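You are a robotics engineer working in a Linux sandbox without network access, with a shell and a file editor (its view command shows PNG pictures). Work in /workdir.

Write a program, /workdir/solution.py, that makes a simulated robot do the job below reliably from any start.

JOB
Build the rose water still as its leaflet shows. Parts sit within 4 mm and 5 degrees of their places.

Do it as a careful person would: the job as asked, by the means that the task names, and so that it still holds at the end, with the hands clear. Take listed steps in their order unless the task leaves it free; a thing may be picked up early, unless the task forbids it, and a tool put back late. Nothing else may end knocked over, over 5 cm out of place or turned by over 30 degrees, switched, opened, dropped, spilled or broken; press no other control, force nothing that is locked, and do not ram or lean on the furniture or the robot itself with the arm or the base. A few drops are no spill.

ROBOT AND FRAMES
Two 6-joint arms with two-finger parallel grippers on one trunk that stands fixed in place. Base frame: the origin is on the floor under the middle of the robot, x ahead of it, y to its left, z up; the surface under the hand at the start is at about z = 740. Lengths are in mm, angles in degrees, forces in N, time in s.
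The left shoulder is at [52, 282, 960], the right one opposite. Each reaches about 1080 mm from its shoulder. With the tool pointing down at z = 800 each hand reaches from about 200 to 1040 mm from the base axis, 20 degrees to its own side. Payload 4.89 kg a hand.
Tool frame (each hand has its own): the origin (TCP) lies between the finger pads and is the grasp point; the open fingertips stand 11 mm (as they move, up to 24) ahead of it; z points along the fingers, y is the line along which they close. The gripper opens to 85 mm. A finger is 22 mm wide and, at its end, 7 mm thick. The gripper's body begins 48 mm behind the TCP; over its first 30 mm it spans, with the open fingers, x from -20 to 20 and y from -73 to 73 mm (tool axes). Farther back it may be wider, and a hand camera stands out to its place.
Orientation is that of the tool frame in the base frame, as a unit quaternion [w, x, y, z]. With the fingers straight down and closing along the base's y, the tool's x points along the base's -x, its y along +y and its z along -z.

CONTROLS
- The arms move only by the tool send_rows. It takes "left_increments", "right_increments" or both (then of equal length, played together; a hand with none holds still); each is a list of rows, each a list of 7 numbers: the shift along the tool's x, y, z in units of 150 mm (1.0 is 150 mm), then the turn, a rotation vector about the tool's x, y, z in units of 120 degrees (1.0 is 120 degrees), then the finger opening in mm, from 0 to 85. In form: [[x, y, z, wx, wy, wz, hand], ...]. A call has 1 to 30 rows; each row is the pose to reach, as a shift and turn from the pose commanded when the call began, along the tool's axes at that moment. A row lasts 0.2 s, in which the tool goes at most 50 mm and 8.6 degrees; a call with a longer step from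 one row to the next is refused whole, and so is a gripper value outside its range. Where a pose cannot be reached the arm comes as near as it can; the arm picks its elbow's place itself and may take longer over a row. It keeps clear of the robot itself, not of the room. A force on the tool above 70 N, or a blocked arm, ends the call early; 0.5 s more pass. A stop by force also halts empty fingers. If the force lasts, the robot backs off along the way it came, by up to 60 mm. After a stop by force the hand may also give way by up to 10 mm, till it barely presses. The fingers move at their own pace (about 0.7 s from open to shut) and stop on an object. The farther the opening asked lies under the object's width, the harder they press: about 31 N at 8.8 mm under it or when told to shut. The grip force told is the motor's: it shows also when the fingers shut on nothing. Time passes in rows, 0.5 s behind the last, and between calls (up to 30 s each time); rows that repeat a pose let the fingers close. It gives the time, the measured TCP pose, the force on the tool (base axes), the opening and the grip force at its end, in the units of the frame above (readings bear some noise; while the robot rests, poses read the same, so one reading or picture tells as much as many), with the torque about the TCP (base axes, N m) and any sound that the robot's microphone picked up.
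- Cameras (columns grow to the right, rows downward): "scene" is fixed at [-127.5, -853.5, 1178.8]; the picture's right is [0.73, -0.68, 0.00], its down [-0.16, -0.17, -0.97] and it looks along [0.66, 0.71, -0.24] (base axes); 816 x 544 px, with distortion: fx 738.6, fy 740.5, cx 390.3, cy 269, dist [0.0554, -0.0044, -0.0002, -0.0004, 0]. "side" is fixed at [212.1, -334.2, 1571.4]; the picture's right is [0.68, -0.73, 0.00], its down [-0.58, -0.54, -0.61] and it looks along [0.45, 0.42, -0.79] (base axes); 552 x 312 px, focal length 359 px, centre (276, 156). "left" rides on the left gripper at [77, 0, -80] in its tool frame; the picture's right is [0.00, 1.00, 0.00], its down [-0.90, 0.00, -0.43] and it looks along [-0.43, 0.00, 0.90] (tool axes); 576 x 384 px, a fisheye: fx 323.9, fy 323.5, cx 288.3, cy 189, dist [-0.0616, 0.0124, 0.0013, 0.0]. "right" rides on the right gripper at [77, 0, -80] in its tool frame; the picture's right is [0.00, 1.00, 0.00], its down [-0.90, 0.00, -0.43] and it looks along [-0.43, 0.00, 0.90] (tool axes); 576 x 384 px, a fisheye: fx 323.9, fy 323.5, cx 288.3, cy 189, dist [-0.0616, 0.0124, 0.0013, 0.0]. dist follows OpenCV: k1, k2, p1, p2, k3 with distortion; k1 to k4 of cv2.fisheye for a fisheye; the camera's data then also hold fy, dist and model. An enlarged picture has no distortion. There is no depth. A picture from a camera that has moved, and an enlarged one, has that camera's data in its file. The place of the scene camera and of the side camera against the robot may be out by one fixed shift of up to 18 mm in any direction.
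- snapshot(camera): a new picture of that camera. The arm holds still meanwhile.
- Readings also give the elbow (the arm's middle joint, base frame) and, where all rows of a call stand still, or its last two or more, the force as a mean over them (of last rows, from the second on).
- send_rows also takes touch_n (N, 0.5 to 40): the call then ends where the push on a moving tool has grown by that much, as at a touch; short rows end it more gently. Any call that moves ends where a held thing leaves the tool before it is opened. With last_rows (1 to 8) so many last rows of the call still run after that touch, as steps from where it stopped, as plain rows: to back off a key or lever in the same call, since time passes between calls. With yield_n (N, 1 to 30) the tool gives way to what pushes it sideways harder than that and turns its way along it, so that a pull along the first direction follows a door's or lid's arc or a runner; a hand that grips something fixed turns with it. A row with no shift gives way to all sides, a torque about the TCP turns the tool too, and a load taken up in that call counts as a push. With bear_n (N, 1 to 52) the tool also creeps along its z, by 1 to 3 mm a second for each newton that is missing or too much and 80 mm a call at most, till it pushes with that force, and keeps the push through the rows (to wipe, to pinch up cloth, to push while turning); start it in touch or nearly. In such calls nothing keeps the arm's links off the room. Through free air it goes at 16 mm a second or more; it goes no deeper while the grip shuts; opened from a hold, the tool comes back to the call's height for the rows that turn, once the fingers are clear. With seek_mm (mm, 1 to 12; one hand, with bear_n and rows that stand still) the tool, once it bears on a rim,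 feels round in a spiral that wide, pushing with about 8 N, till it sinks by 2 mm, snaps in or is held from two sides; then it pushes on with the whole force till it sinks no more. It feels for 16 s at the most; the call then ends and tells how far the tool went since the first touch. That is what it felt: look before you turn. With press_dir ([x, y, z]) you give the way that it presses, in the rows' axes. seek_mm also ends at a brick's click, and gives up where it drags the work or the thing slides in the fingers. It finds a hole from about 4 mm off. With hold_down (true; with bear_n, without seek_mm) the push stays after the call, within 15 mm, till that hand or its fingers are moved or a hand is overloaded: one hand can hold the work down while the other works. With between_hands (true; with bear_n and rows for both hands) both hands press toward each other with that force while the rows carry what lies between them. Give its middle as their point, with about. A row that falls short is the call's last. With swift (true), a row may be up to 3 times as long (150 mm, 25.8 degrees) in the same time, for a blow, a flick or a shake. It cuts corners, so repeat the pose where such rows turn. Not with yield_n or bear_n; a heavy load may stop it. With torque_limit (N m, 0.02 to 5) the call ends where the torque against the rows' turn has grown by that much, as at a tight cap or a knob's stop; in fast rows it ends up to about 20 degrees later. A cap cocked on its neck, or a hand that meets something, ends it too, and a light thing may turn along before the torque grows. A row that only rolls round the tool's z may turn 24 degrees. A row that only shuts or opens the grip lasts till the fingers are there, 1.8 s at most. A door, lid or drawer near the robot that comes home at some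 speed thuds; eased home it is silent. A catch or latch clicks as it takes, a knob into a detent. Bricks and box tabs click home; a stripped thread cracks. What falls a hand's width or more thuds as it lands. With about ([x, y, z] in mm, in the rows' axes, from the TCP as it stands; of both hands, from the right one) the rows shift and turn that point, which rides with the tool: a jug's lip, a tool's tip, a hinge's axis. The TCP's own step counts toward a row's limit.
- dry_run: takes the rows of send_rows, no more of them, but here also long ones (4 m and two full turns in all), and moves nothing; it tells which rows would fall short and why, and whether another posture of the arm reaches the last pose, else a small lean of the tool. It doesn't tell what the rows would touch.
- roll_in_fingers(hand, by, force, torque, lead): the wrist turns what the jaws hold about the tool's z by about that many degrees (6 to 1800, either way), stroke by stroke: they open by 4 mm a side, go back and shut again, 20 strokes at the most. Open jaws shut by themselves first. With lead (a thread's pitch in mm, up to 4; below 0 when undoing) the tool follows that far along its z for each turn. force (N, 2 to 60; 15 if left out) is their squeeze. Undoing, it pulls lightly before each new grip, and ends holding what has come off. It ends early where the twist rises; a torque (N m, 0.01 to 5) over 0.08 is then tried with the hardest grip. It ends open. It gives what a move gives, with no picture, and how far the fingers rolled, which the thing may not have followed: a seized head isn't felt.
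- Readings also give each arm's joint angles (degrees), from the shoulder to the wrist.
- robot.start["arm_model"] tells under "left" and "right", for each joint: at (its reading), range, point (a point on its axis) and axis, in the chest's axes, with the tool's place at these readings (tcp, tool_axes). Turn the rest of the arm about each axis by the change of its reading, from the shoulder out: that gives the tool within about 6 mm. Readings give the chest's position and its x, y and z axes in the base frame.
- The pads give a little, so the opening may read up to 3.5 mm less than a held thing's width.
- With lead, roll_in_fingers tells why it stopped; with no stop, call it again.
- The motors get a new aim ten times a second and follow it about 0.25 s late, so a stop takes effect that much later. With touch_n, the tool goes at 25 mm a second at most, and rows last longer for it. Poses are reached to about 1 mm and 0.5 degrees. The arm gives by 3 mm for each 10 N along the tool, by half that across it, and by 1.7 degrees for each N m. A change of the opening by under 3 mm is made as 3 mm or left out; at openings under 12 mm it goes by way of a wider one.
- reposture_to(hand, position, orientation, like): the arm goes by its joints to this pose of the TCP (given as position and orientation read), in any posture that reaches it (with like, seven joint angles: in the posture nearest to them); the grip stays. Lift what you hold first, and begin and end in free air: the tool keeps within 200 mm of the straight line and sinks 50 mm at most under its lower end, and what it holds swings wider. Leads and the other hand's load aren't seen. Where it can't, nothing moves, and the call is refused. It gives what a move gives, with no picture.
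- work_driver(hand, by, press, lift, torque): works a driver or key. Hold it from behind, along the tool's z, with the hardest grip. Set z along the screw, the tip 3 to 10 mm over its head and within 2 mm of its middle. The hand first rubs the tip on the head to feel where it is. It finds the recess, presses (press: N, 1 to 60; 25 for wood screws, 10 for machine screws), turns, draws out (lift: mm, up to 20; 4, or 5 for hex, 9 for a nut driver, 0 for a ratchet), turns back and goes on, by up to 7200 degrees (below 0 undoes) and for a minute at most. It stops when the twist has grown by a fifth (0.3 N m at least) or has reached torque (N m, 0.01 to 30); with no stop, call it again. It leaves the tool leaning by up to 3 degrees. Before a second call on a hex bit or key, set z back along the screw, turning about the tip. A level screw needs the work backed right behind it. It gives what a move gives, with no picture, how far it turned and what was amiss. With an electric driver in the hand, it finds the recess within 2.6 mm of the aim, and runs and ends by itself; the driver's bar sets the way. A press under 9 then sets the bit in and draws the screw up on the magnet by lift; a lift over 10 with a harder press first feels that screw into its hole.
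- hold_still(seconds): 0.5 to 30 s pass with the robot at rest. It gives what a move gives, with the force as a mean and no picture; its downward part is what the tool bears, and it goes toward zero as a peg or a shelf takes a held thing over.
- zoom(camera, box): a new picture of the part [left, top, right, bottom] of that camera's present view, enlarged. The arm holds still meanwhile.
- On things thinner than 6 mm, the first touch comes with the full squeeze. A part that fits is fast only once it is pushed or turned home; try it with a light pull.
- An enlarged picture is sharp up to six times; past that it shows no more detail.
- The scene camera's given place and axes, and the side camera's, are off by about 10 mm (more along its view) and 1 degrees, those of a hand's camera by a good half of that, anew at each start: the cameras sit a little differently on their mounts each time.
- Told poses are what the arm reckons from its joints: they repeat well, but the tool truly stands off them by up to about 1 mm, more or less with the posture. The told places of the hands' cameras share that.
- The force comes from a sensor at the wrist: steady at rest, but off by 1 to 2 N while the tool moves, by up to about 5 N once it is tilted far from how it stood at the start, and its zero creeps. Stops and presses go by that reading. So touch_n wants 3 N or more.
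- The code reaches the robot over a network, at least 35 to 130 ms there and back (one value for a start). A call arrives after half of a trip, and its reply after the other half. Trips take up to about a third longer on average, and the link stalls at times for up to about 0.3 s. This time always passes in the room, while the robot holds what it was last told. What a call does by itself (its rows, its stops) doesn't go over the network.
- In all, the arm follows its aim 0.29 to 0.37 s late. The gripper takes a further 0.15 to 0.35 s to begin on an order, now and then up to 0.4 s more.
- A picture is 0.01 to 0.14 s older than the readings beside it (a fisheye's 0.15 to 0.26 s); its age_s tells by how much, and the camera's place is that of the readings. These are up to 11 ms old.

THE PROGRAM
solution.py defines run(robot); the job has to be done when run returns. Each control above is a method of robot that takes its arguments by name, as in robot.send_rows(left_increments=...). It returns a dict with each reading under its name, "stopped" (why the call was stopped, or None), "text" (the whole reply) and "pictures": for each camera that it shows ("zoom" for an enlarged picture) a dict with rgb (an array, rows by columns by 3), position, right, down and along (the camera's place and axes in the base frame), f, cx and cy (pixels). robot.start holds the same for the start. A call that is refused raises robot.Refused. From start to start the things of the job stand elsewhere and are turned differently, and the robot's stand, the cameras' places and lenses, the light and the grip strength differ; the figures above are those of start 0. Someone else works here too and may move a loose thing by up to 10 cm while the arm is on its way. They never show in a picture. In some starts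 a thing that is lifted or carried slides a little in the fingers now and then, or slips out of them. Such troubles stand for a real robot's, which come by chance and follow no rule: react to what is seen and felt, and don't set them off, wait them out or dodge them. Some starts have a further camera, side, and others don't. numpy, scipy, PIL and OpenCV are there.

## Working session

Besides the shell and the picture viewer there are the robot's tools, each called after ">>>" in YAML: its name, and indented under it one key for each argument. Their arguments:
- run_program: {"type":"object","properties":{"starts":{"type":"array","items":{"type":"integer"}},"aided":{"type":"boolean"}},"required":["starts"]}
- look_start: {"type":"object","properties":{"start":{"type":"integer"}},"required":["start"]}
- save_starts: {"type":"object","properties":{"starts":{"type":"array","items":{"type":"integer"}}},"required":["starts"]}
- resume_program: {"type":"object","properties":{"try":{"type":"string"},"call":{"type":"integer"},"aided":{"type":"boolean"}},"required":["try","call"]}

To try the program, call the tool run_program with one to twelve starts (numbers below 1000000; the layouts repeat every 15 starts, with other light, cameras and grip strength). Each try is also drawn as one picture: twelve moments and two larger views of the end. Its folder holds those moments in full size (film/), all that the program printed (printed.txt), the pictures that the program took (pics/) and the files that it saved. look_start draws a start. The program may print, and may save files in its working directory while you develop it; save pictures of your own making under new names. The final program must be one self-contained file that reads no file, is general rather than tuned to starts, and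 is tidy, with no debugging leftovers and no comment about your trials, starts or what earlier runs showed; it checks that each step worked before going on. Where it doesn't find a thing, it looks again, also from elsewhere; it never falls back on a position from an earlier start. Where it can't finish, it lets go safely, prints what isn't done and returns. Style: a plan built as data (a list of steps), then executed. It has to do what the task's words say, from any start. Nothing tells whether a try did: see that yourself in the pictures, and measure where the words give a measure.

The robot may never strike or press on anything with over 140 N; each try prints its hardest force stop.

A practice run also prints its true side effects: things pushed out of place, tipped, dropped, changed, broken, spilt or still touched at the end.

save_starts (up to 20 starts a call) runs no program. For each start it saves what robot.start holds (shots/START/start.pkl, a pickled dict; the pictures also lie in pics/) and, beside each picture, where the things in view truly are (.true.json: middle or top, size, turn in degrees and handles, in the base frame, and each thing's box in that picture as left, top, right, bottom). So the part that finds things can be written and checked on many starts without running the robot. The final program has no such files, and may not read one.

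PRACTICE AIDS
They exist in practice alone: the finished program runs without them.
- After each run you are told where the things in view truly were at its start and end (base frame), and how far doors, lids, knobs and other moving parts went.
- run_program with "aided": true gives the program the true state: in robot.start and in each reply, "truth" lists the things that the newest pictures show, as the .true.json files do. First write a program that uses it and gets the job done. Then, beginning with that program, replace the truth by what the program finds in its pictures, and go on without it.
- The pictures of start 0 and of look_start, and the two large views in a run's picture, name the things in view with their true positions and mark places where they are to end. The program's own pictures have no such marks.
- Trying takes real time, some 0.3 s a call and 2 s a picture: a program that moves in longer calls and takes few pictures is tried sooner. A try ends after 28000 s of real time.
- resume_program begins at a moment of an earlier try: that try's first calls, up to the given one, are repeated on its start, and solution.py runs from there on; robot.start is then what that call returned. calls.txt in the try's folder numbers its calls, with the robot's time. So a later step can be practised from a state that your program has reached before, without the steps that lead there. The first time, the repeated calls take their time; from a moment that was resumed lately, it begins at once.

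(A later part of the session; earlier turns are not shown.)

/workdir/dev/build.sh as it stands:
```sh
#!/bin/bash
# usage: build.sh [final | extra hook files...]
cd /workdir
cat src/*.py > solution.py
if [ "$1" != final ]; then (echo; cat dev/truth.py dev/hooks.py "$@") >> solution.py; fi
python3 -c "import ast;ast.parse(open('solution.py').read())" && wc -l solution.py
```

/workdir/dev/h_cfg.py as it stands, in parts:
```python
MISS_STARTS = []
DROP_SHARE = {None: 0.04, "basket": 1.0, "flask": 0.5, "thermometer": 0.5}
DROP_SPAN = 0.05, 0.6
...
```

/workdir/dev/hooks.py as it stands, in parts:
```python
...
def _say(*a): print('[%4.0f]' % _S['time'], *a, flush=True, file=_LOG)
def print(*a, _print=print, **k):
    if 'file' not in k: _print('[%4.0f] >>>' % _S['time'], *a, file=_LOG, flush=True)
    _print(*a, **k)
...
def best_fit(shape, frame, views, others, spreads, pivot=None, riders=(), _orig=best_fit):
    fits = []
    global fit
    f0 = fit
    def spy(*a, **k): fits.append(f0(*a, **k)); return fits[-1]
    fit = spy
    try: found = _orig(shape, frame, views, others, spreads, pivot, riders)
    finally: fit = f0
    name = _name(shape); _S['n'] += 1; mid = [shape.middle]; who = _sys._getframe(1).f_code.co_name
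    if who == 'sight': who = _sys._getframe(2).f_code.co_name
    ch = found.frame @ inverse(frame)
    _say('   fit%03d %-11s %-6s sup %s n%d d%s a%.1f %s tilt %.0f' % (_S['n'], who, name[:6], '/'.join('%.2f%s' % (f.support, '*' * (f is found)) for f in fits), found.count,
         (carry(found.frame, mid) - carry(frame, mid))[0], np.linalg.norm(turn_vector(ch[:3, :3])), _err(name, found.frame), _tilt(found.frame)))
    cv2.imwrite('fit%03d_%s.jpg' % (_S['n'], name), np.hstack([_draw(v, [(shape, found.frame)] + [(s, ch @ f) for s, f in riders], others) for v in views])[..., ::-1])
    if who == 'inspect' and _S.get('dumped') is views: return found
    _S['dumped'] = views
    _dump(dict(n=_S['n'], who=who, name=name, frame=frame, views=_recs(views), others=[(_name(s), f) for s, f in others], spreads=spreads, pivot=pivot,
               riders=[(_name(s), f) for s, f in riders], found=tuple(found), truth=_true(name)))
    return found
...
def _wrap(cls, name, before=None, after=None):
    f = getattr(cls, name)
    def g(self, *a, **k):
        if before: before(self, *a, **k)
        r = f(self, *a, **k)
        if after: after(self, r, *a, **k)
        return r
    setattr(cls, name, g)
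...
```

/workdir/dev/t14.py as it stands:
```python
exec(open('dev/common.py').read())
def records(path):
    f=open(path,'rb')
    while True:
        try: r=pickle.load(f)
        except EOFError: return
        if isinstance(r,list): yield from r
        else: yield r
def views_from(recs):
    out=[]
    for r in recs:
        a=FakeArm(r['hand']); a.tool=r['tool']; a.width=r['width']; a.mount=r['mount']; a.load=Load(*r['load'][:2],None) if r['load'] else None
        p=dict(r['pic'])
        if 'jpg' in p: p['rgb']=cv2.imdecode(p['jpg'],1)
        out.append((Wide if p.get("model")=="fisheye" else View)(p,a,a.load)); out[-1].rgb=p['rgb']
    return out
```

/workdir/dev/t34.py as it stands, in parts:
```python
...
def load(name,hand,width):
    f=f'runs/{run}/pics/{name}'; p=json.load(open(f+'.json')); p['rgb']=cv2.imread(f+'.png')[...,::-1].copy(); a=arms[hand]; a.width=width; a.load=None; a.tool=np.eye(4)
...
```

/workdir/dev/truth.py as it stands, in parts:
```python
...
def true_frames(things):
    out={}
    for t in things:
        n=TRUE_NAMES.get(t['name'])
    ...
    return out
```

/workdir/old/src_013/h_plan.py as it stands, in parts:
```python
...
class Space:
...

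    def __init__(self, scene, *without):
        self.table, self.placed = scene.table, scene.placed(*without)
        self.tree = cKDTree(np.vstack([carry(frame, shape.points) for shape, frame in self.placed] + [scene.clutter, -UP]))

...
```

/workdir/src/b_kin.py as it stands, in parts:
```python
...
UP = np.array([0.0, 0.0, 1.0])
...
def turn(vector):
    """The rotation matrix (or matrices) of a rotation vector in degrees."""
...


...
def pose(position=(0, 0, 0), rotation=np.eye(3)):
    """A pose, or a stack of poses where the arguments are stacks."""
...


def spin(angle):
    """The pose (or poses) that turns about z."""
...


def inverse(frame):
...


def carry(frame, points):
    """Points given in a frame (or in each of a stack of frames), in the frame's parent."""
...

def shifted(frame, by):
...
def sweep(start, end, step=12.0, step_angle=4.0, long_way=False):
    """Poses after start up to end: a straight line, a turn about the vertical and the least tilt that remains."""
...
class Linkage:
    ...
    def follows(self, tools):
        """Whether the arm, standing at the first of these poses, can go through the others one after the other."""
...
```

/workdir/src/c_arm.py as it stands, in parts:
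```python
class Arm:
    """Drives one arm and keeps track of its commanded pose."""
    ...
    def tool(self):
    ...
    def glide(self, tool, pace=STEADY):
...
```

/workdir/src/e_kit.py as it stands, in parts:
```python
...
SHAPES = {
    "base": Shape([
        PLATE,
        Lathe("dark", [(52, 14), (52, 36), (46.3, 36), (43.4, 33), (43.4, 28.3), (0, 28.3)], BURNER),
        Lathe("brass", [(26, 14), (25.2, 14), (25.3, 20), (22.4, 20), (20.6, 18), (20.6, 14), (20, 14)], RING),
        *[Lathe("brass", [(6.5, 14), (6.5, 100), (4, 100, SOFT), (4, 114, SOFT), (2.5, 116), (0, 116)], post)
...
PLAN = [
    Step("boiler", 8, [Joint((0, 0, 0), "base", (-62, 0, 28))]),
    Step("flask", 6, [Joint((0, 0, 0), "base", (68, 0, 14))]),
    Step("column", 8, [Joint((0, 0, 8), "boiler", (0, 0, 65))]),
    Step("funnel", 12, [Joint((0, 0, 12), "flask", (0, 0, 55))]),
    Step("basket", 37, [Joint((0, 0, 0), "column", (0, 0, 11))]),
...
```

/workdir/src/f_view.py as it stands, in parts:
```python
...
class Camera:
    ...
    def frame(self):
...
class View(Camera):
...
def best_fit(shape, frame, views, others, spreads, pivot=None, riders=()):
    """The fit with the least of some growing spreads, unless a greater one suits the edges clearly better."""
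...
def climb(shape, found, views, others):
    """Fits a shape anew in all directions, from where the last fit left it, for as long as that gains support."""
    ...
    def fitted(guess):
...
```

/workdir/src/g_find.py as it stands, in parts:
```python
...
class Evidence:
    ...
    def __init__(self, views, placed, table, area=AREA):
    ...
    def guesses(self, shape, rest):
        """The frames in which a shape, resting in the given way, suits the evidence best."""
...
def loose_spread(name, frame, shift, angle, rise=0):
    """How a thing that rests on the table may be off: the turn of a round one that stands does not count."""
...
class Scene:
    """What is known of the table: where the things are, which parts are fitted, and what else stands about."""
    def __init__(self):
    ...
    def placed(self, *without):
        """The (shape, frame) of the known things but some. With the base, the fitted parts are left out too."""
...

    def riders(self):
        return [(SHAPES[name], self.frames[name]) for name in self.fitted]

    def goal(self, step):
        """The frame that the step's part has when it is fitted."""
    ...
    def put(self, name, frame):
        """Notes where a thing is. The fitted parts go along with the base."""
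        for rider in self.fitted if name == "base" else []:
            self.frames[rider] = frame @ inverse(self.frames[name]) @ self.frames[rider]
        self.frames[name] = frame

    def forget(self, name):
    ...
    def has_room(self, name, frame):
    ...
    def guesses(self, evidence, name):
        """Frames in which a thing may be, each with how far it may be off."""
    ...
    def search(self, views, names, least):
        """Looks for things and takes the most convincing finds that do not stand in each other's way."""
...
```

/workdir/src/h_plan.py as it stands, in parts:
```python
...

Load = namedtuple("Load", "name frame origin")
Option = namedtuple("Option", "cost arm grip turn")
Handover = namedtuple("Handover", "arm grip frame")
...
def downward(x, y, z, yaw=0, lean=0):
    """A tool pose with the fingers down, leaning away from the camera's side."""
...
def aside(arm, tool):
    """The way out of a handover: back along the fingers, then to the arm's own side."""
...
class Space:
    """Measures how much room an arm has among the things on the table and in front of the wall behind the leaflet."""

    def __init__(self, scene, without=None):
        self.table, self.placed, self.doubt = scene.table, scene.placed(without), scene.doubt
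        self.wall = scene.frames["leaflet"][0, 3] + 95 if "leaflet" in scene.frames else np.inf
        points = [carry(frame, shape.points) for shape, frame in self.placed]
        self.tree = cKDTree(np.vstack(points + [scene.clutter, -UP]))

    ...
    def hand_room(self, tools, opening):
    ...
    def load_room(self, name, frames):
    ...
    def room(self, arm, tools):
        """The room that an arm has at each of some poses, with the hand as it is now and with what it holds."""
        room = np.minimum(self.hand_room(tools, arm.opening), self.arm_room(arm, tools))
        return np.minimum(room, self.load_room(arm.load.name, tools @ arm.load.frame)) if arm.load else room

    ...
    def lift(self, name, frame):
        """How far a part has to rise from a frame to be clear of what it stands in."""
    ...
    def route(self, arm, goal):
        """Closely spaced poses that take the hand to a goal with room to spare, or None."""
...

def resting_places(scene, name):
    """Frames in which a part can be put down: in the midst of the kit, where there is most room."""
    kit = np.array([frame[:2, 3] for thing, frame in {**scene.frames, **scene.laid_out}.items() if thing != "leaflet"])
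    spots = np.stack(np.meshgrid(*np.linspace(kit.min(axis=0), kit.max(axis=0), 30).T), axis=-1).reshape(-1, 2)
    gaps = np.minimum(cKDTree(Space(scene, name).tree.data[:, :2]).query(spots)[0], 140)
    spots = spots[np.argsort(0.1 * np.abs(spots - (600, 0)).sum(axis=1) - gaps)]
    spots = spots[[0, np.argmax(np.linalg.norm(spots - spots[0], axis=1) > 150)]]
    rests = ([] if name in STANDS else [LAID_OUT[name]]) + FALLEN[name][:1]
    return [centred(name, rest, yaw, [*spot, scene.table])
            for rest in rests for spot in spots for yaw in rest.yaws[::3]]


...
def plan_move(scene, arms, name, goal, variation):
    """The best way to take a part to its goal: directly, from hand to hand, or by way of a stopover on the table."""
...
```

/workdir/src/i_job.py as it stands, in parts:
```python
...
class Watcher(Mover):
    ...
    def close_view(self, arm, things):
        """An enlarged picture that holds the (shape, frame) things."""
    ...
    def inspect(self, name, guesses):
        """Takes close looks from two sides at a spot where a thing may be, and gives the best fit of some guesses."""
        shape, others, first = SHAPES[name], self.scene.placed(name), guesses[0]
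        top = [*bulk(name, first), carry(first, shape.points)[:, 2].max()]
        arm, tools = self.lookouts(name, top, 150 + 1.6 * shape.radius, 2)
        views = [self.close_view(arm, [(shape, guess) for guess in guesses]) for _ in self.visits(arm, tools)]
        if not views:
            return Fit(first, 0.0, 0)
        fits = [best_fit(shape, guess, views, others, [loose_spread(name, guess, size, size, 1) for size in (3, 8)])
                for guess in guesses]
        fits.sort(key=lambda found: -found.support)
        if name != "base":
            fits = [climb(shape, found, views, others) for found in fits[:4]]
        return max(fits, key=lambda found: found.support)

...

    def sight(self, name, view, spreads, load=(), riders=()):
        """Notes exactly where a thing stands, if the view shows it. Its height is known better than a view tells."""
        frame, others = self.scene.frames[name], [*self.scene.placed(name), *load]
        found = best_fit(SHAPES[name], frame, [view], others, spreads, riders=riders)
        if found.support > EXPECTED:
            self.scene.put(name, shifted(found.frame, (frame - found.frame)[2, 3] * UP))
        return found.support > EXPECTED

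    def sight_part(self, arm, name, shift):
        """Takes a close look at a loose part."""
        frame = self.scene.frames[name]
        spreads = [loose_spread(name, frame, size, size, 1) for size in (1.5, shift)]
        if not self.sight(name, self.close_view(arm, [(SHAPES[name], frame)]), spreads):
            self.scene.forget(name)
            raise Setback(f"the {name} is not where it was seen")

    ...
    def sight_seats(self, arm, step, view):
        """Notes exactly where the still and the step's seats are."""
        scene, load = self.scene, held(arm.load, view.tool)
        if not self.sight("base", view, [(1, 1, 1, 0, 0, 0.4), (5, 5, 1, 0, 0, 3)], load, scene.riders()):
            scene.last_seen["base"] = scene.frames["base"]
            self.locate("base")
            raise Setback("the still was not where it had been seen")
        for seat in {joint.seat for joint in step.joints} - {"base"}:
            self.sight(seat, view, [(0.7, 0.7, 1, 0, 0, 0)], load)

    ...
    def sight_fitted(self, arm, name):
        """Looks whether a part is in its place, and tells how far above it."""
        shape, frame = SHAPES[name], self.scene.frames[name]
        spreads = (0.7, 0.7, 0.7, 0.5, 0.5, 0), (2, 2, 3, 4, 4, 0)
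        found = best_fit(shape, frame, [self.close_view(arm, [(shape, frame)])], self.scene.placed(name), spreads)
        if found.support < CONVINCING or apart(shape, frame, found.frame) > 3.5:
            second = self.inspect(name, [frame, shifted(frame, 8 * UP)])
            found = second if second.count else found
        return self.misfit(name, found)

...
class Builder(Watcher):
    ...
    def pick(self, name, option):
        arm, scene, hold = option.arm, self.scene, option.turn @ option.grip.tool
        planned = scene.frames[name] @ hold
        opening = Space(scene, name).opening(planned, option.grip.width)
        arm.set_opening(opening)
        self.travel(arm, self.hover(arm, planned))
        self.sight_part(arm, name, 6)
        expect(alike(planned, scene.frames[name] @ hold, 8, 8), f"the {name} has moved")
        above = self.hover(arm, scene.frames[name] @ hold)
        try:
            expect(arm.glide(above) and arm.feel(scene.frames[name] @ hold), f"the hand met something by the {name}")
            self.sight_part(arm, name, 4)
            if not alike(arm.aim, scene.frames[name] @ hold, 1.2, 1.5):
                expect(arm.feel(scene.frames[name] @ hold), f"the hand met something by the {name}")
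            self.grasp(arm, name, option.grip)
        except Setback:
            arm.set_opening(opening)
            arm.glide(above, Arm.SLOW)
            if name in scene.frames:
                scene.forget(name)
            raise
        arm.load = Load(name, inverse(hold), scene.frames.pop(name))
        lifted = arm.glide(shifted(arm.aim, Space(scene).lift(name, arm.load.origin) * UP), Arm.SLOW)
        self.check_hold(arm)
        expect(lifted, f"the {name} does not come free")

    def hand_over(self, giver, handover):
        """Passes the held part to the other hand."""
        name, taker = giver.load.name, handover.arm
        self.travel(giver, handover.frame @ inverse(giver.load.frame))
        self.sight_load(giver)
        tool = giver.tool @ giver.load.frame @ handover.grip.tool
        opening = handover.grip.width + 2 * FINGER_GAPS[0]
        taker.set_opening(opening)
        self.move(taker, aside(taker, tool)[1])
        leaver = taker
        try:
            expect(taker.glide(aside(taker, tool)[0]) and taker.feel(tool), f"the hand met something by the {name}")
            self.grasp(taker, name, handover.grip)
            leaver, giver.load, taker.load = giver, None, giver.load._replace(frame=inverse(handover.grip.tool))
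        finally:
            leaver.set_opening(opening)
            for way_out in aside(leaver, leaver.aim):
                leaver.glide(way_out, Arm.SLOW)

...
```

```bash
cd /workdir; grep -E 'inspect +base' runs/023_start207/log.txt | sort -k6 -r | awk '{print}' | python3 -c "
import sys,re
rows=[(max(float(x.strip('*')) for x in re.search(r'sup (\S+)',l)[1].split('/')),l.strip()) for l in sys.stdin]
for s,l in sorted(rows,reverse=True)[:6]: print(l[:150])"
cat > dev/t36.py <<'E'
exec(open('dev/t14.py').read())
class FakeRobot: pass
rb=FakeRobot(); rb.start=pickle.load(open('shots/12/start.pkl','rb'))
R={r.get('n'):r for r in records('runs/023_start207/log.pkl') if r.get('n') in (279,316)}
sc=Scene(); sc.__dict__.update(R[279]['scene']); arm=Arm(rb,'right'); tool=R[316]['views'][0]['tool']; frame=R[316]['found'][0]
arm.aim=tool; arm.opening=22.8; arm.load=Load('coil',inverse(tool)@frame,frame); sp=Space(sc); h=np.arange(0,sp.lift('coil',frame)+1,8); up=shifted(tool,h[:,None]*UP)
print(h); print(sp.hand_room(up,22.8)); print(sp.load_room('coil',up@arm.load.frame))
only=copy.deepcopy(sc); only.frames={'shelf':sc.frames['shelf']}; only.table-=50; sp=Space(only); print(sp.hand_room(up,22.8)); print(sp.load_room('coil',up@arm.load.frame))
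E
python3 dev/t36.py; grep -n -B2 -A22 'def best_fit' src/f_view.py; grep -n -A32 '^def fit' src/f_view.py; grep -n -A14 'def sweep\|def follows' src/b_kin.py; grep -n -A22 'def hand_balls' src/*.py
```

```text
[1662]    fit493 inspect     base   sup 0.10/0.28* n1863 d[-1.3  0.3  1. ] a19.3 err [-0.1  0.4  0.8] tilt 0
[1662]    fit492 inspect     base   sup 0.28*/0.28 n1862 d[-0.5  0.6  1. ] a9.3 err [0.2 0.4 0.8] tilt 0
[1662]    fit491 inspect     base   sup 0.28*/0.28 n1862 d[0.  0.7 1. ] a0.7 err [0.2 0.4 0.8] tilt 0
[1662]    fit490 inspect     base   sup 0.18/0.28* n1859 d[0.5 0.8 1. ] a10.6 err [0.1 0.4 0.8] tilt 0
[1662]    fit462 inspect     base   sup 0.28*/0.28 n1862 d[-0.   0.7  1. ] a0.1 err [0.2 0.4 0.8] tilt 0
[1726]    fit532 inspect     base   sup 0.09/0.27* n1861 d[-1.8  0.3  1.4] a19.4 err [-0.2  0.3  1.1] tilt 0
[ 0.  8. 16. 24. 32. 40. 48. 56. 64. 72. 80. 88. 96.]
[ 5.55  1.75 -2.35 -2.13  0.19 -0.72 -1.01  4.82 11.6  17.23 24.06 25.   25.  ]
[ 2.26  7.67  5.35  0.62  0.62  0.43  0.43  0.67  0.65  0.65  2.02  6.96 11.59]
[ 6.57  1.75 -2.35 -2.13  0.19 -0.72 -1.01  4.82 11.93 19.09 25.   25.   25.  ]
[20.93 13.03  5.35  0.62  0.62  0.43  0.43  0.67  0.65  0.65  2.02  6.96 11.59]
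200-
201-
202:def best_fit(shape, frame, views, others, spreads, pivot=None, riders=()):
203-    """The fit with the least of some growing spreads, unless a greater one suits the edges clearly better."""
204-    fits = [fit(shape, frame, views, others, spread, pivot, riders) for spread in spreads]
205-    return fits[np.argmax([found.support - 0.03 * i for i, found in enumerate(fits)])]
206-
207-
208-def climb(shape, found, views, others):
209-    """Fits a shape anew in all directions, from where the last fit left it, for as long as that gains support."""
210-    while True:
211-        better = best_fit(shape, found.frame, views, others, [(3, 3, 4, 6, 6, 6), (8, 8, 3, 10, 10, 20)])
212-        if better.support < found.support + 0.02:
213-            return found
214-        found = better
215-
216-
217-def calibrate_on_pads(arm, views):
218-    """Finds where the camera sits on the hand from where it shows the finger pads: the best fit of many guesses."""
219-    def fitted(guess):
220-        def measure(step, reach):
221-            arm.mount = nudge(step) @ pose(guess)
222-            traces = [trace(view, view.fingers, view.tool, [], reach) for view in views]
223-            return joined(traces), np.vstack([-leverage(found, view.frame) for found, view in zip(traces, views)])
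224-
186:def fit(shape, frame, views, others, spread, pivot=None, riders=()):
187-    """Lays a shape, and the (shape, frame) things that ride on it, on the edges in the views. It may move by about the
188-    spread: three shifts and three turns in the pivot's axes, by default the base's through the shape's middle."""
189-    pivot = pose(carry(frame, [shape.middle])[0]) if pivot is None else pivot
190-
191-    def measure(step, reach):
192-        things = [(thing, nudge(step, pivot) @ at) for thing, at in [(shape, frame), *riders]]
193-        found = joined([trace(view, *thing, [*things[:i], *things[i + 1:], *others], reach)
194-                        for view in views for i, thing in enumerate(things)])
195-        return found, leverage(found, nudge(step, pivot) @ pivot)
196-
197-    sway = np.hypot(max(spread[:3]), np.radians(max(spread[3:])) * shape.radius)
198-    step, support, count = align(measure, spread, sway)
199-    return Fit(nudge(step, pivot) @ frame, support, count)
200-
201-
202-def best_fit(shape, frame, views, others, spreads, pivot=None, riders=()):
203-    """The fit with the least of some growing spreads, unless a greater one suits the edges clearly better."""
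204-    fits = [fit(shape, frame, views, others, spread, pivot, riders) for spread in spreads]
205-    return fits[np.argmax([found.support - 0.03 * i for i, found in enumerate(fits)])]
206-
207-
208-def climb(shape, found, views, others):
209-    """Fits a shape anew in all directions, from where the last fit left it, for as long as that gains support."""
210-    while True:
211-        better = best_fit(shape, found.frame, views, others, [(3, 3, 4, 6, 6, 6), (8, 8, 3, 10, 10, 20)])
212-        if better.support < found.support + 0.02:
213-            return found
214-        found = better
215-
216-
217-def calibrate_on_pads(arm, views):
218-    """Finds where the camera sits on the hand from where it shows the finger pads: the best fit of many guesses."""
65:def sweep(start, end, step=12.0, step_angle=4.0, long_way=False):
66-    """Poses after start up to end: a straight line, a turn about the vertical and the least tilt that remains."""
67-    z, w = Rotation.from_matrix(end[:3, :3] @ start[:3, :3].T).as_quat()[2:]
68-    twist = (np.degrees(2 * np.arctan2(z, w)) + 180) % 360 - 180
69-    if long_way:
70-        twist -= np.copysign(360, twist)
71-    tilt = turn_vector(turn(-twist * UP) @ end[:3, :3] @ start[:3, :3].T)
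72-    way = end[:3, 3] - start[:3, 3]
73-    count = int(np.ceil(max(np.linalg.norm(way) / step, np.hypot(twist, np.linalg.norm(tilt)) / step_angle, 1)))
74-    share = np.arange(1, count + 1)[:, None] / count
75-    return pose(start[:3, 3] + share * way, turn(share * twist * UP) @ turn(share * tilt) @ start[:3, :3])
76-
77-
78-# ---------------------------------------------------------------------------------------------------- the arms
79-
--
127:    def follows(self, tools):
128-        """Whether the arm, standing at the first of these poses, can go through the others one after the other."""
129-        angles, room, _ = self.solve(tools)
130-        return room[1:].min() > min(room[0], 0) and np.abs(np.diff(angles, axis=0)).max() < 25
131-
src/d_shapes.py:200:def hand_balls(opening):
src/d_shapes.py-201-    return np.vstack([solid.balls() for solid in gripper(opening).solids] + [WRIST_BALLS])
```

```bash
cd /workdir; python3 - <<'E'
def sub(p,*pairs):
    s=open(p).read()
    for a,b in pairs:
        assert s.count(a)==1,(p,a,s.count(a)); s=s.replace(a,b)
    open(p,'w').write(s)
sub('src/g_find.py',
('''    def riders(self):
        return [(SHAPES[name], self.frames[name]) for name in self.fitted]
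''','''    def riders(self, name, frame):
        """Where the parts that go along with a thing are when it is in a frame: the fitted parts ride on the base."""
        return {part: frame @ inverse(self.frames[name]) @ self.frames[part] for part in self.fitted if name == "base"}

    def match(self, name, guess, views, spreads, load=()):
        """The best fit of a thing and its riders among the other things."""
        riders = [(SHAPES[part], frame) for part, frame in self.riders(name, guess).items()]
        return best_fit(SHAPES[name], guess, views, [*self.placed(name), *load], spreads, riders=riders)
'''),
('''        """Notes where a thing is. The fitted parts go along with the base."""
        for rider in self.fitted if name == "base" else []:
            self.frames[rider] = frame @ inverse(self.frames[name]) @ self.frames[rider]
        self.frames[name] = frame
''','''        self.frames.update({name: frame, **self.riders(name, frame)})
'''))
sub('src/i_job.py',
('''        shape, others, first = SHAPES[name], self.scene.placed(name), guesses[0]
''','''        scene, shape, first = self.scene, SHAPES[name], guesses[0]
'''),
('''        fits = [best_fit(shape, guess, views, others, [loose_spread(name, guess, size, size, 1) for size in (3, 8)])
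''','''        fits = [scene.match(name, guess, views, [loose_spread(name, guess, size, size, 1) for size in (3, 8)])
'''),
('climb(shape, found, views, others) for','climb(shape, found, views, scene.placed(name)) for'),
('def sight(self, name, view, spreads, load=(), riders=()):','def sight(self, name, view, spreads, load=()):'),
('''        frame, others = self.scene.frames[name], [*self.scene.placed(name), *load]
        found = best_fit(SHAPES[name], frame, [view], others, spreads, riders=riders)
''','''        frame = self.scene.frames[name]
        found = self.scene.match(name, frame, [view], spreads, load)
'''),
(', load, scene.riders()):',', load):'),
('found = best_fit(shape, frame, [self.close_view(arm, [(shape, frame)])], self.scene.placed(name), spreads)',
 'found = self.scene.match(name, frame, [self.close_view(arm, [(shape, frame)])], spreads)'),
('lifted = arm.glide(shifted(arm.aim, Space(scene).lift(name, arm.load.origin) * UP), Arm.SLOW)','lifted = arm.glide(way_out(scene, arm), Arm.SLOW)'),
('''            for way_out in aside(leaver, leaver.aim):
                leaver.glide(way_out, Arm.SLOW)''','''            for stop in aside(leaver, leaver.aim):
                leaver.glide(stop, Arm.SLOW)'''))
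sub('src/h_plan.py',
('''    def __init__(self, scene, without=None):
        self.table, self.placed, self.doubt = scene.table, scene.placed(without), scene.doubt''',
'''    def __init__(self, scene, *without):
        self.table, self.placed, self.doubt = scene.table, scene.placed(*without), scene.doubt'''),
('self.hand_room(tools, arm.opening), self.arm_room','self.hand_room(tools, arm.width), self.arm_room'),
('''
Load = namedtuple(''','''# The directions in which a part can be drawn out from under something.
SLANTS = np.array([turn(yaw * UP) @ turn([0, tilt, 0]) @ UP for tilt in (15, 35, 55, 75) for yaw in range(0, 360, 20)])

Load = namedtuple('''),
('''def resting_places(scene, name):''','''def way_out(scene, arm):
    """The pose to which a hand lifts what it has taken: straight up, unless the part has fallen under something."""
    space, (name, _, frame) = Space(scene), arm.load
    rise = shifted(arm.aim, np.arange(space.lift(name, frame), 8, -4)[:, None] * UP)
    level = carry(frame, [SHAPES[name].middle])[0, 2]
    low = [thing for thing, at in scene.frames.items() if carry(at, SHAPES[thing].points)[:, 2].min() < level]
    overhead = Space(scene, *low)
    if frame[2, 2] > 0.99 or overhead.room(arm, rise).min() > 3:
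        return rise[0]
    distances = np.arange(0.0, 70, 4)
    ways = [way for way in shifted(arm.aim, SLANTS[:, None] * distances[:, None]) if arm.linkage.follows(way)]
    return max(ways, key=lambda way: (space.room(arm, way) - 0.2 * distances)[1:].min(), default=[arm.aim])[-1]


def resting_places(scene, name):'''))
E
grep -n 'def placed' -A5 src/g_find.py; grep -n -A8 'def shifted' src/b_kin.py; grep -n 'Space(' src/*.py | grep -v 'Space(scene)\|Space(self.scene)'
```

```text
204:    def placed(self, *without):
205-        """The (shape, frame) of the known things but some. With the base, the fitted parts are left out too."""
206-        left_out = [*without, *(self.fitted if "base" in without else [])]
207-        return [(SHAPES[name], frame) for name, frame in self.frames.items() if name not in left_out]
208-
209-    def riders(self, name, frame):
44:def shifted(frame, by):
45-    return pose(frame[..., :3, 3] + by, frame[..., :3, :3])
46-
47-
48-def frame_from(position, z, y):
49-    """The pose with this z axis whose y axis is nearest to the one given."""
50-    z = unit(z)
51-    x = unit(np.cross(y, z))
52-    return pose(position, np.stack(np.broadcast_arrays(x, np.cross(z, x), z), axis=-1))
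src/h_plan.py:171:    overhead = Space(scene, *low)
src/h_plan.py:183:    gaps = np.minimum(cKDTree(Space(scene, name).tree.data[:, :2]).query(spots)[0], 140)
src/h_plan.py:233:    space, holds = Space(scene, name), [(arm, varied(grip, variation)) for arm in arms for grip in GRIPS[name]]
src/i_job.py:322:        opening = Space(scene, name).opening(planned, option.grip.width)
```

```bash
cd /workdir; python3 - <<'E'
def sub(p,*pairs):
    s=open(p).read()
    for a,b in pairs:
        assert s.count(a)==1,(p,a,s.count(a)); s=s.replace(a,b)
    open(p,'w').write(s)
sub('src/h_plan.py',
('''    def __init__(self, scene, *without):
        self.table, self.placed, self.doubt = scene.table, scene.placed(*without), scene.doubt''',
'''    def __init__(self, scene, without=None, over=0.0):
        """One thing may be left out, and so may all things that reach below some height."""
        self.table, self.placed, self.doubt = scene.table, scene.placed(without), scene.doubt'''),
('''        self.tree = cKDTree(np.vstack(points + [scene.clutter, -UP]))''',
'''        self.tree = cKDTree(np.vstack([some for some in points if some[:, 2].min() > over] + [scene.clutter, -UP]))'''),
('''    level = carry(frame, [SHAPES[name].middle])[0, 2]
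    low = [thing for thing, at in scene.frames.items() if carry(at, SHAPES[thing].points)[:, 2].min() < level]
    overhead = Space(scene, *low)
''','''    overhead = Space(scene, over=carry(frame, [SHAPES[name].middle])[0, 2])
'''))
sub('dev/hooks.py',
("who = _sys._getframe(1).f_code.co_name\n    if who == 'sight': who = _sys._getframe(2).f_code.co_name",
 "who = next(n for n in (_sys._getframe(i).f_code.co_name for i in range(1, 6)) if n not in ('match', 'sight', '<listcomp>'))"))
open('dev/hooks.py','a').write('''def way_out(scene, arm, _orig=way_out):
    r = _orig(scene, arm); d = (r - arm.aim)[:3, 3]
    if np.hypot(*d[:2]) > 0.1 or d[2] < 1: _say('   WAY OUT', d)
    return r
''')
E
cat > dev/t37.py <<'E'
exec(open('dev/t14.py').read())
class FakeRobot: pass
rb=FakeRobot(); rb.start=pickle.load(open('shots/12/start.pkl','rb'))
R={r.get('n'):r for r in records('runs/023_start207/log.pkl') if r.get('n') in (279,316)}
sc=Scene(); sc.__dict__.update(R[279]['scene']); arms=[Arm(rb,h) for h in('left','right')]; arm=arms[1]; tool=R[316]['views'][0]['tool']; frame=R[316]['found'][0]
def check(arm,name,tool,frame,width,show=False):
    arm.aim=tool; arm.reading={**arm.reading,arm.hand+'_width':width}; arm.load=Load(name,inverse(tool)@frame,frame)
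    t=time.time(); end=way_out(sc,arm); t=time.time()-t; way=np.concatenate([tool[None],sweep(tool,end,6)]); sp=Space(sc)
    hand,load=sp.hand_room(way,width),sp.load_room(name,way@arm.load.frame); d=(end-tool)[:3,3]
    if show: print(d,'%.1fs'%t); print(hand); print(load)
    arm.aim=end; step=next(s for s in PLAN if s.part==name)
    ok=sp.route(arm,downward(600,150*arm.linkage.side,1050)) is not None
    arm.load=None
    return d,hand,load,ok
print(check(arm,'coil',tool,frame,22.8,True)[3])
rng=np.random.default_rng(int(sys.argv[1])); base=sc.frames['base']; n=0; t0=time.time()
while time.time()-t0<500:
    name=rng.choice(['cup','coil','thermometer','neck','thermometer','coil']); keep=copy.deepcopy(sc.__dict__)
    for st in PLAN[7:]:
        if st.part==name: break
        if st.part not in sc.fitted: sc.put(st.part,sc.goal(st)); sc.fitted.append(st.part)
    sc.frames.pop(name,None)
    if name=='cup': sc.fitted.remove('cup')
    sp=Space(sc)
    while True:
        tilt=rng.choice([90,90,71,45,60,120]) if name!='neck' else 90
        f=base@pose((rng.uniform(0,150),rng.uniform(-100,100),0))@spin(rng.uniform(0,360))@pose(rotation=turn([tilt,0,0]))@pose(-SHAPES[name].middle)
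        P=carry(f,SHAPES[name].points); L=carry(inverse(base),P); on=(abs(L[:,0])<125)&(abs(L[:,1])<65)
        f=shifted(f,(np.max(sc.table+14*on-P[:,2])+.5)*UP)
        others=Space(sc,over=sc.table+10); P=carry(f,SHAPES[name].points); hi=P[P[:,2]>sc.table+18]
        gap=sp.tree.query(hi)[0].min()
        if 1.5<gap<12 and sc.has_room(name,f): break
    sc.put(name,f); st=next(s for s in PLAN if s.part==name)
    for var in (0,.7,1,1):
        mv=plan_move(sc,arms,name,sc.goal(st),var)
        if np.isfinite(mv.cost): break
    if np.isfinite(mv.cost):
        sc.frames.pop(name); o=mv.pick; d,hand,load,ok=check(o.arm,name,f@o.turn@o.grip.tool,f,o.grip.width)
        print(name,tilt,carry(inverse(base)@f,[SHAPES[name].middle])[0].round(),'way',d.round(),'hand %.1f (start %.1f) load %.1f'%(hand.min(),hand[0],load[2:].min() if len(load)>2 else 99),'route',ok,flush=True)
    else: print(name,tilt,carry(inverse(base)@f,[SHAPES[name].middle])[0].round(),'UNREACHABLE',flush=True)
    sc.__dict__=keep
E
export OMP_NUM_THREADS=1; (timeout 570 python3 dev/t37.py 1 > /tmp/a.txt 2>&1 &  timeout 570 python3 dev/t37.py 2 > /tmp/b.txt 2>&1; wait); head -5 /tmp/a.txt; cat /tmp/a.txt /tmp/b.txt | grep -c way; cat /tmp/a.txt /tmp/b.txt | grep -c UNREACH;  cat /tmp/a.txt /tmp/b.txt | grep -c 'route False'; cat /tmp/a.txt /tmp/b.txt | grep way | grep -vE 'way \[ *-?0\. +-?0\. ' | head -50
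```

```text
[-52.34 -19.05  39.  ] 1.6s
[ 5.55  8.34  9.44 11.06 13.12 15.68 19.4  23.79 25.   25.   25.   25.   25.  ]
[ 2.26  5.74  8.47 11.19 14.54 18.98 23.44 25.   25.   25.   25.   25.   25.  ]
True
thermometer 90 [63. 66. 17.] UNREACHABLE
106
10
16
neck 90 [129.  75.  21.] way [13. 11. 66.] hand 10.7 (start 10.7) load 7.9 route True
neck 90 [ 73. -57.  25.] way [ -7. -38.  56.] hand 12.3 (start 12.3) load 9.8 route True
thermometer 60 [ 96. -24.  29.] way [-62. -22.  18.] hand -0.5 (start -0.5) load 4.2 route True
thermometer 45 [43. 50. 33.] way [10. 55. 39.] hand -0.3 (start -0.3) load 7.5 route False
thermometer 71 [39. 70. 24.] way [37. 13. 56.] hand 1.4 (start 1.4) load 10.1 route True
thermometer 90 [119.  21.  30.] way [ 20. -34.  56.] hand 7.0 (start 7.0) load 9.9 route True
thermometer 45 [116.   6.  32.] way [ -7. -38.  56.] hand 3.2 (start 3.2) load 12.3 route True
cup 90 [111.  30.  43.] way [ 28. -48.  39.] hand 6.1 (start 6.1) load 7.1 route True
thermometer 120 [17. -7. 41.] way [-9. 15. 66.] hand -0.8 (start -0.8) load 11.5 route True
thermometer 90 [ 88. -87.  17.] way [-13.  11.  66.] hand 5.3 (start 5.3) load 11.8 route True
thermometer 60 [ 94. -61.  29.] way [ 20. -34.  56.] hand 14.9 (start 14.9) load 6.4 route True
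thermometer 90 [ 38. -80.  30.] way [-39.   0.  56.] hand 6.9 (start 6.9) load 9.9 route True
cup 45 [58. 97. 35.] way [18.  0. 66.] hand 1.7 (start 1.7) load 12.5 route True
neck 90 [122.  -7.  25.] way [39.  0. 56.] hand 6.5 (start 6.5) load 9.9 route True
cup 71 [120.  29.  48.] way [  7. -38.  56.] hand 11.1 (start 11.1) load 11.5 route True
thermometer 120 [ 30. -79.  40.] way [-39.   0.  56.] hand 10.6 (start 10.6) load 11.8 route True
coil 120 [112. -28.  44.] way [-20. -34.  56.] hand 0.5 (start 0.5) load 11.0 route True
coil 71 [109. -62.  37.] way [ 30. -25.  56.] hand 25.0 (start 25.0) load 10.0 route True
coil 71 [77. 78. 31.] way [20. 34. 56.] hand 8.5 (start 8.5) load 7.5 route True
thermometer 45 [89. 72. 33.] way [17. -6. 66.] hand 10.0 (start 10.6) load 11.2 route True
coil 71 [113.  15.  37.] way [  7. -38.  56.] hand 3.0 (start 3.0) load 10.0 route True
thermometer 90 [43. 82. 30.] way [ 28. -48.  39.] hand 0.7 (start 0.7) load 5.0 route True
neck 90 [145. -91.  25.] way [-20. -34.  56.] hand 12.4 (start 12.4) load 10.3 route True
thermometer 45 [107. -61.  21.] way [-43. -36.  39.] hand 3.4 (start 3.4) load 8.9 route True
cup 60 [109.  82.  45.] way [ 20. -34.  56.] hand 18.4 (start 18.4) load 11.4 route True
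coil 90 [ 25. -28.  34.] way [-56.   0.  39.] hand 2.6 (start 2.6) load 7.0 route True
cup 45 [33. 88. 37.] way [20. 34. 56.] hand 15.9 (start 15.9) load 10.5 route True
thermometer 90 [ 39. -68.  26.] way [-56.   0.  39.] hand 3.9 (start 3.9) load 12.5 route True
coil 120 [ 27. -40.  43.] way [-30.  25.  56.] hand 4.8 (start 4.8) load 11.3 route True
coil 120 [ 25. -76.  33.] way [-39.   0.  56.] hand 15.0 (start 15.0) load 11.7 route True
coil 90 [ 91. -71.  34.] way [-39.   0.  56.] hand 12.2 (start 12.2) load 10.0 route True
coil 60 [30. 61. 38.] way [30. 25. 56.] hand 13.2 (start 13.2) load 10.0 route True
cup 120 [127.   3.  50.] way [ 30. -25.  56.] hand 10.8 (start 10.8) load 11.3 route True
coil 90 [110.  26.  34.] way [-52. -19.  39.] hand 4.6 (start 4.6) load 6.5 route False
coil 60 [103. -79.  28.] way [-30. -25.  56.] hand 11.7 (start 11.7) load 11.4 route True
neck 90 [ 56. -48.  25.] way [-30. -25.  56.] hand 3.9 (start 3.9) load 9.9 route True
coil 71 [124.  65.  35.] way [39.  0. 56.] hand 3.5 (start 3.5) load 10.6 route True
thermometer 90 [42. 62. 27.] way [20. 34. 56.] hand 1.4 (start 1.4) load 10.5 route True
thermometer 90 [100. -83.  30.] way [-39.   0.  56.] hand 8.9 (start 8.9) load 10.6 route True
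```

```bash
cd /workdir; cat /tmp/a.txt /tmp/b.txt | grep 'route False'; cat /tmp/a.txt /tmp/b.txt | grep UNREACH; echo; cat /tmp/a.txt /tmp/b.txt | grep -E 'way \[ *-?0\. +-?0\. ' | awk '{for(i=1;i<=NF;i++){if($i=="hand")h=$(i+1); if($i=="load")l=$(i+1)}; if(h<0||l<2)print}'
```

```text
neck 90 [72. 79. 24.] way [ 0.  0. 14.] hand 6.8 (start 6.8) load 9.9 route False
thermometer 45 [43. 50. 33.] way [10. 55. 39.] hand -0.3 (start -0.3) load 7.5 route False
neck 90 [ 41. -73.  25.] way [ 0.  0. 14.] hand 12.4 (start 12.4) load 9.9 route False
coil 71 [ 9. 28. 37.] way [ 0.  0. 30.] hand 7.8 (start 7.8) load 8.7 route False
coil 71 [19. 61. 37.] way [ 0.  0. 14.] hand -1.2 (start -1.2) load 9.9 route False
coil 60 [ 6. 67. 36.] way [ 0.  0. 18.] hand 1.4 (start 1.4) load 12.0 route False
thermometer 45 [ 24. -45.  33.] way [ 0.  0. 14.] hand 9.1 (start 9.2) load 10.2 route False
neck 90 [120.  78.  20.] way [ 0.  0. 14.] hand 5.5 (start 5.5) load 9.8 route False
thermometer 90 [101. -16.  30.] way [ 0.  0. 34.] hand -0.0 (start -0.0) load 8.3 route False
neck 90 [102. -22.  25.] way [ 0.  0. 14.] hand -0.1 (start -0.1) load 9.9 route False
coil 90 [98. 90. 24.] way [ 0.  0. 18.] hand 3.5 (start 3.5) load 9.5 route False
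thermometer 45 [105. -43.  33.] way [ 0.  0. 14.] hand 10.4 (start 10.4) load 10.2 route False
coil 60 [73. 91. 24.] way [ 0.  0. 14.] hand 11.8 (start 13.4) load 9.9 route False
neck 90 [ 36. -89.  20.] way [ 0.  0. 14.] hand 4.3 (start 4.3) load 10.1 route False
coil 90 [110.  26.  34.] way [-52. -19.  39.] hand 4.6 (start 4.6) load 6.5 route False
coil 120 [ 2. 81. 32.] way [ 0.  0. 22.] hand 5.9 (start 5.9) load 6.8 route False
thermometer 90 [63. 66. 17.] UNREACHABLE
thermometer 71 [69. 77. 10.] UNREACHABLE
thermometer 71 [ 15. -25.  24.] UNREACHABLE
neck 90 [75. 39. 25.] UNREACHABLE
thermometer 90 [ 3. 67. 30.] UNREACHABLE
thermometer 90 [37. 28. 30.] UNREACHABLE
coil 60 [ 23. -22.  38.] UNREACHABLE
coil 90 [107.  48.  34.] UNREACHABLE
coil 90 [ 23. -13.  34.] UNREACHABLE
thermometer 71 [ 7. 29. 24.] UNREACHABLE

thermometer 90 [  3. -84.  16.] way [ 0.  0. 18.] hand -0.8 (start -0.8) load 11.2 route True
coil 71 [19. 61. 37.] way [ 0.  0. 14.] hand -1.2 (start -1.2) load 9.9 route False
neck 90 [102. -22.  25.] way [ 0.  0. 14.] hand -0.1 (start -0.1) load 9.9 route False
thermometer 90 [ 36. -85.  16.] way [ 0.  0. 22.] hand -1.1 (start -1.1) load 8.2 route True
```

```bash
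cd /workdir; python3 - <<'E'
p='src/h_plan.py'; s=open(p).read()
old=s[s.index('def way_out('):s.index('def resting_places(')]
new='''def way_out(scene, arm):
    """The pose to which a hand lifts what it has taken: straight up, or on a slant if it has fallen under something."""
    space, (name, _, frame) = Space(scene), arm.load
    overhead, heights = Space(scene, over=carry(frame, [SHAPES[name].middle])[0, 2]), np.arange(12.0, 160, 6)[:, None]
    if frame[2, 2] > 0.99 or overhead.room(arm, shifted(arm.aim, heights * UP)).min() > 8:
        return shifted(arm.aim, space.lift(name, frame) * UP)
    distances = np.arange(0.0, 80, 5)

    def spare(way):
        """The room on a way, which should grow with the distance, and on the way up from its end."""
        room = space.room(arm, np.concatenate([way, shifted(way[-1], heights * UP)]))
        return min((room[:len(way)] - 0.2 * distances)[1:].min(), room[len(way):].min() - 15)

    ways = [way for way in shifted(arm.aim, SLANTS[:, None] * distances[:, None]) if arm.linkage.follows(way)]
    return max(ways, key=spare, default=[arm.aim])[-1]


'''
open(p,'w').write(s.replace(old,new))
E
awk 'length>120' src/*.py
export OMP_NUM_THREADS=1; (timeout 570 python3 dev/t37.py 1 > /tmp/a.txt 2>&1 &  timeout 570 python3 dev/t37.py 2 > /tmp/b.txt 2>&1; wait); head -4 /tmp/a.txt; cat /tmp/a.txt /tmp/b.txt | grep -c way; cat /tmp/a.txt /tmp/b.txt | grep -c UNREACH;  cat /tmp/a.txt /tmp/b.txt | grep 'route False'; echo; cat /tmp/a.txt /tmp/b.txt | grep way | awk '{for(i=1;i<=NF;i++){if($i=="hand")h=$(i+1); if($i=="load")l=$(i+1)}; if(h<0||l<4)print}'; grep -i -A5 'error\|warn' /tmp/a.txt /tmp/b.txt | head
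```

```text
[-57.73 -21.01  43.02] 2.2s
[ 5.55  8.37  9.48 11.15 13.25 15.98 19.85 24.38 25.   25.   25.   25.   25.   25.  ]
[ 2.26  5.78  8.59 11.32 14.83 19.4  23.85 25.   25.   25.   25.   25.   25.   25.  ]
True
85
7
coil 60 [73. 91. 24.] way [ 0.  0. 14.] hand 11.8 (start 13.4) load 9.9 route False

thermometer 60 [ 96. -24.  29.] way [-68. -25.  19.] hand -0.5 (start -0.5) load 4.3 route True
thermometer 45 [43. 50. 33.] way [11. 61. 43.] hand -0.3 (start -0.3) load 7.7 route True
thermometer 90 [  3. -84.  16.] way [ 0.  0. 18.] hand -0.8 (start -0.8) load 11.2 route True
thermometer 120 [17. -7. 41.] way [-40.  15.  61.] hand -0.8 (start -0.8) load 10.1 route True
coil 71 [19. 61. 37.] way [36. 63. 19.] hand -1.2 (start -1.2) load 5.2 route True
cup 45 [58. 97. 35.] way [ 22. -37.  61.] hand -0.1 (start -0.1) load 11.0 route True
neck 90 [75. 39. 25.] way [ 22. -37.  61.] hand -0.3 (start -0.3) load 10.4 route True
neck 90 [115. -19.  25.] way [-22. -37.  61.] hand -1.1 (start -1.1) load 10.7 route True
thermometer 90 [ 3. 67. 30.] way [13. 71. 19.] hand -3.3 (start 0.7) load 3.6 route True
thermometer 90 [124.  93.  16.] way [ 0.  0. 30.] hand 4.9 (start 4.9) load 2.0 route True
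thermometer 90 [ 36. -85.  16.] way [ 0.  0. 22.] hand -1.1 (start -1.1) load 8.2 route True
```

```bash
cd /workdir; cat > dev/h_cfg.py <<'E'
MISS_STARTS = []
DROP_SHARE = {None: 0.02, "cup": 0.5, "coil": 1.0, "thermometer": 0.8, "neck": 0.2}
DROP_SPAN = 0.6, 0.92
DROP_TILT = 0.9
SHOVES = {130: "dome", 133: "cup"}
E
cat > dev/h_shove.py <<'E'
def _insert(j, arm, step):
    if SHOVES.get(_START) == step.part:
        SHOVES.pop(_START); f = j.scene.frames['base']; j.scene.put('base', shifted(f @ spin(8), (-45, 30, 0))); _say('FALSE BASE')
_wrap(Builder, 'insert', _insert)
E
dev/build.sh dev/h_cfg.py dev/h_drop.py dev/h_shove.py
```

```text
2171 solution.py
```

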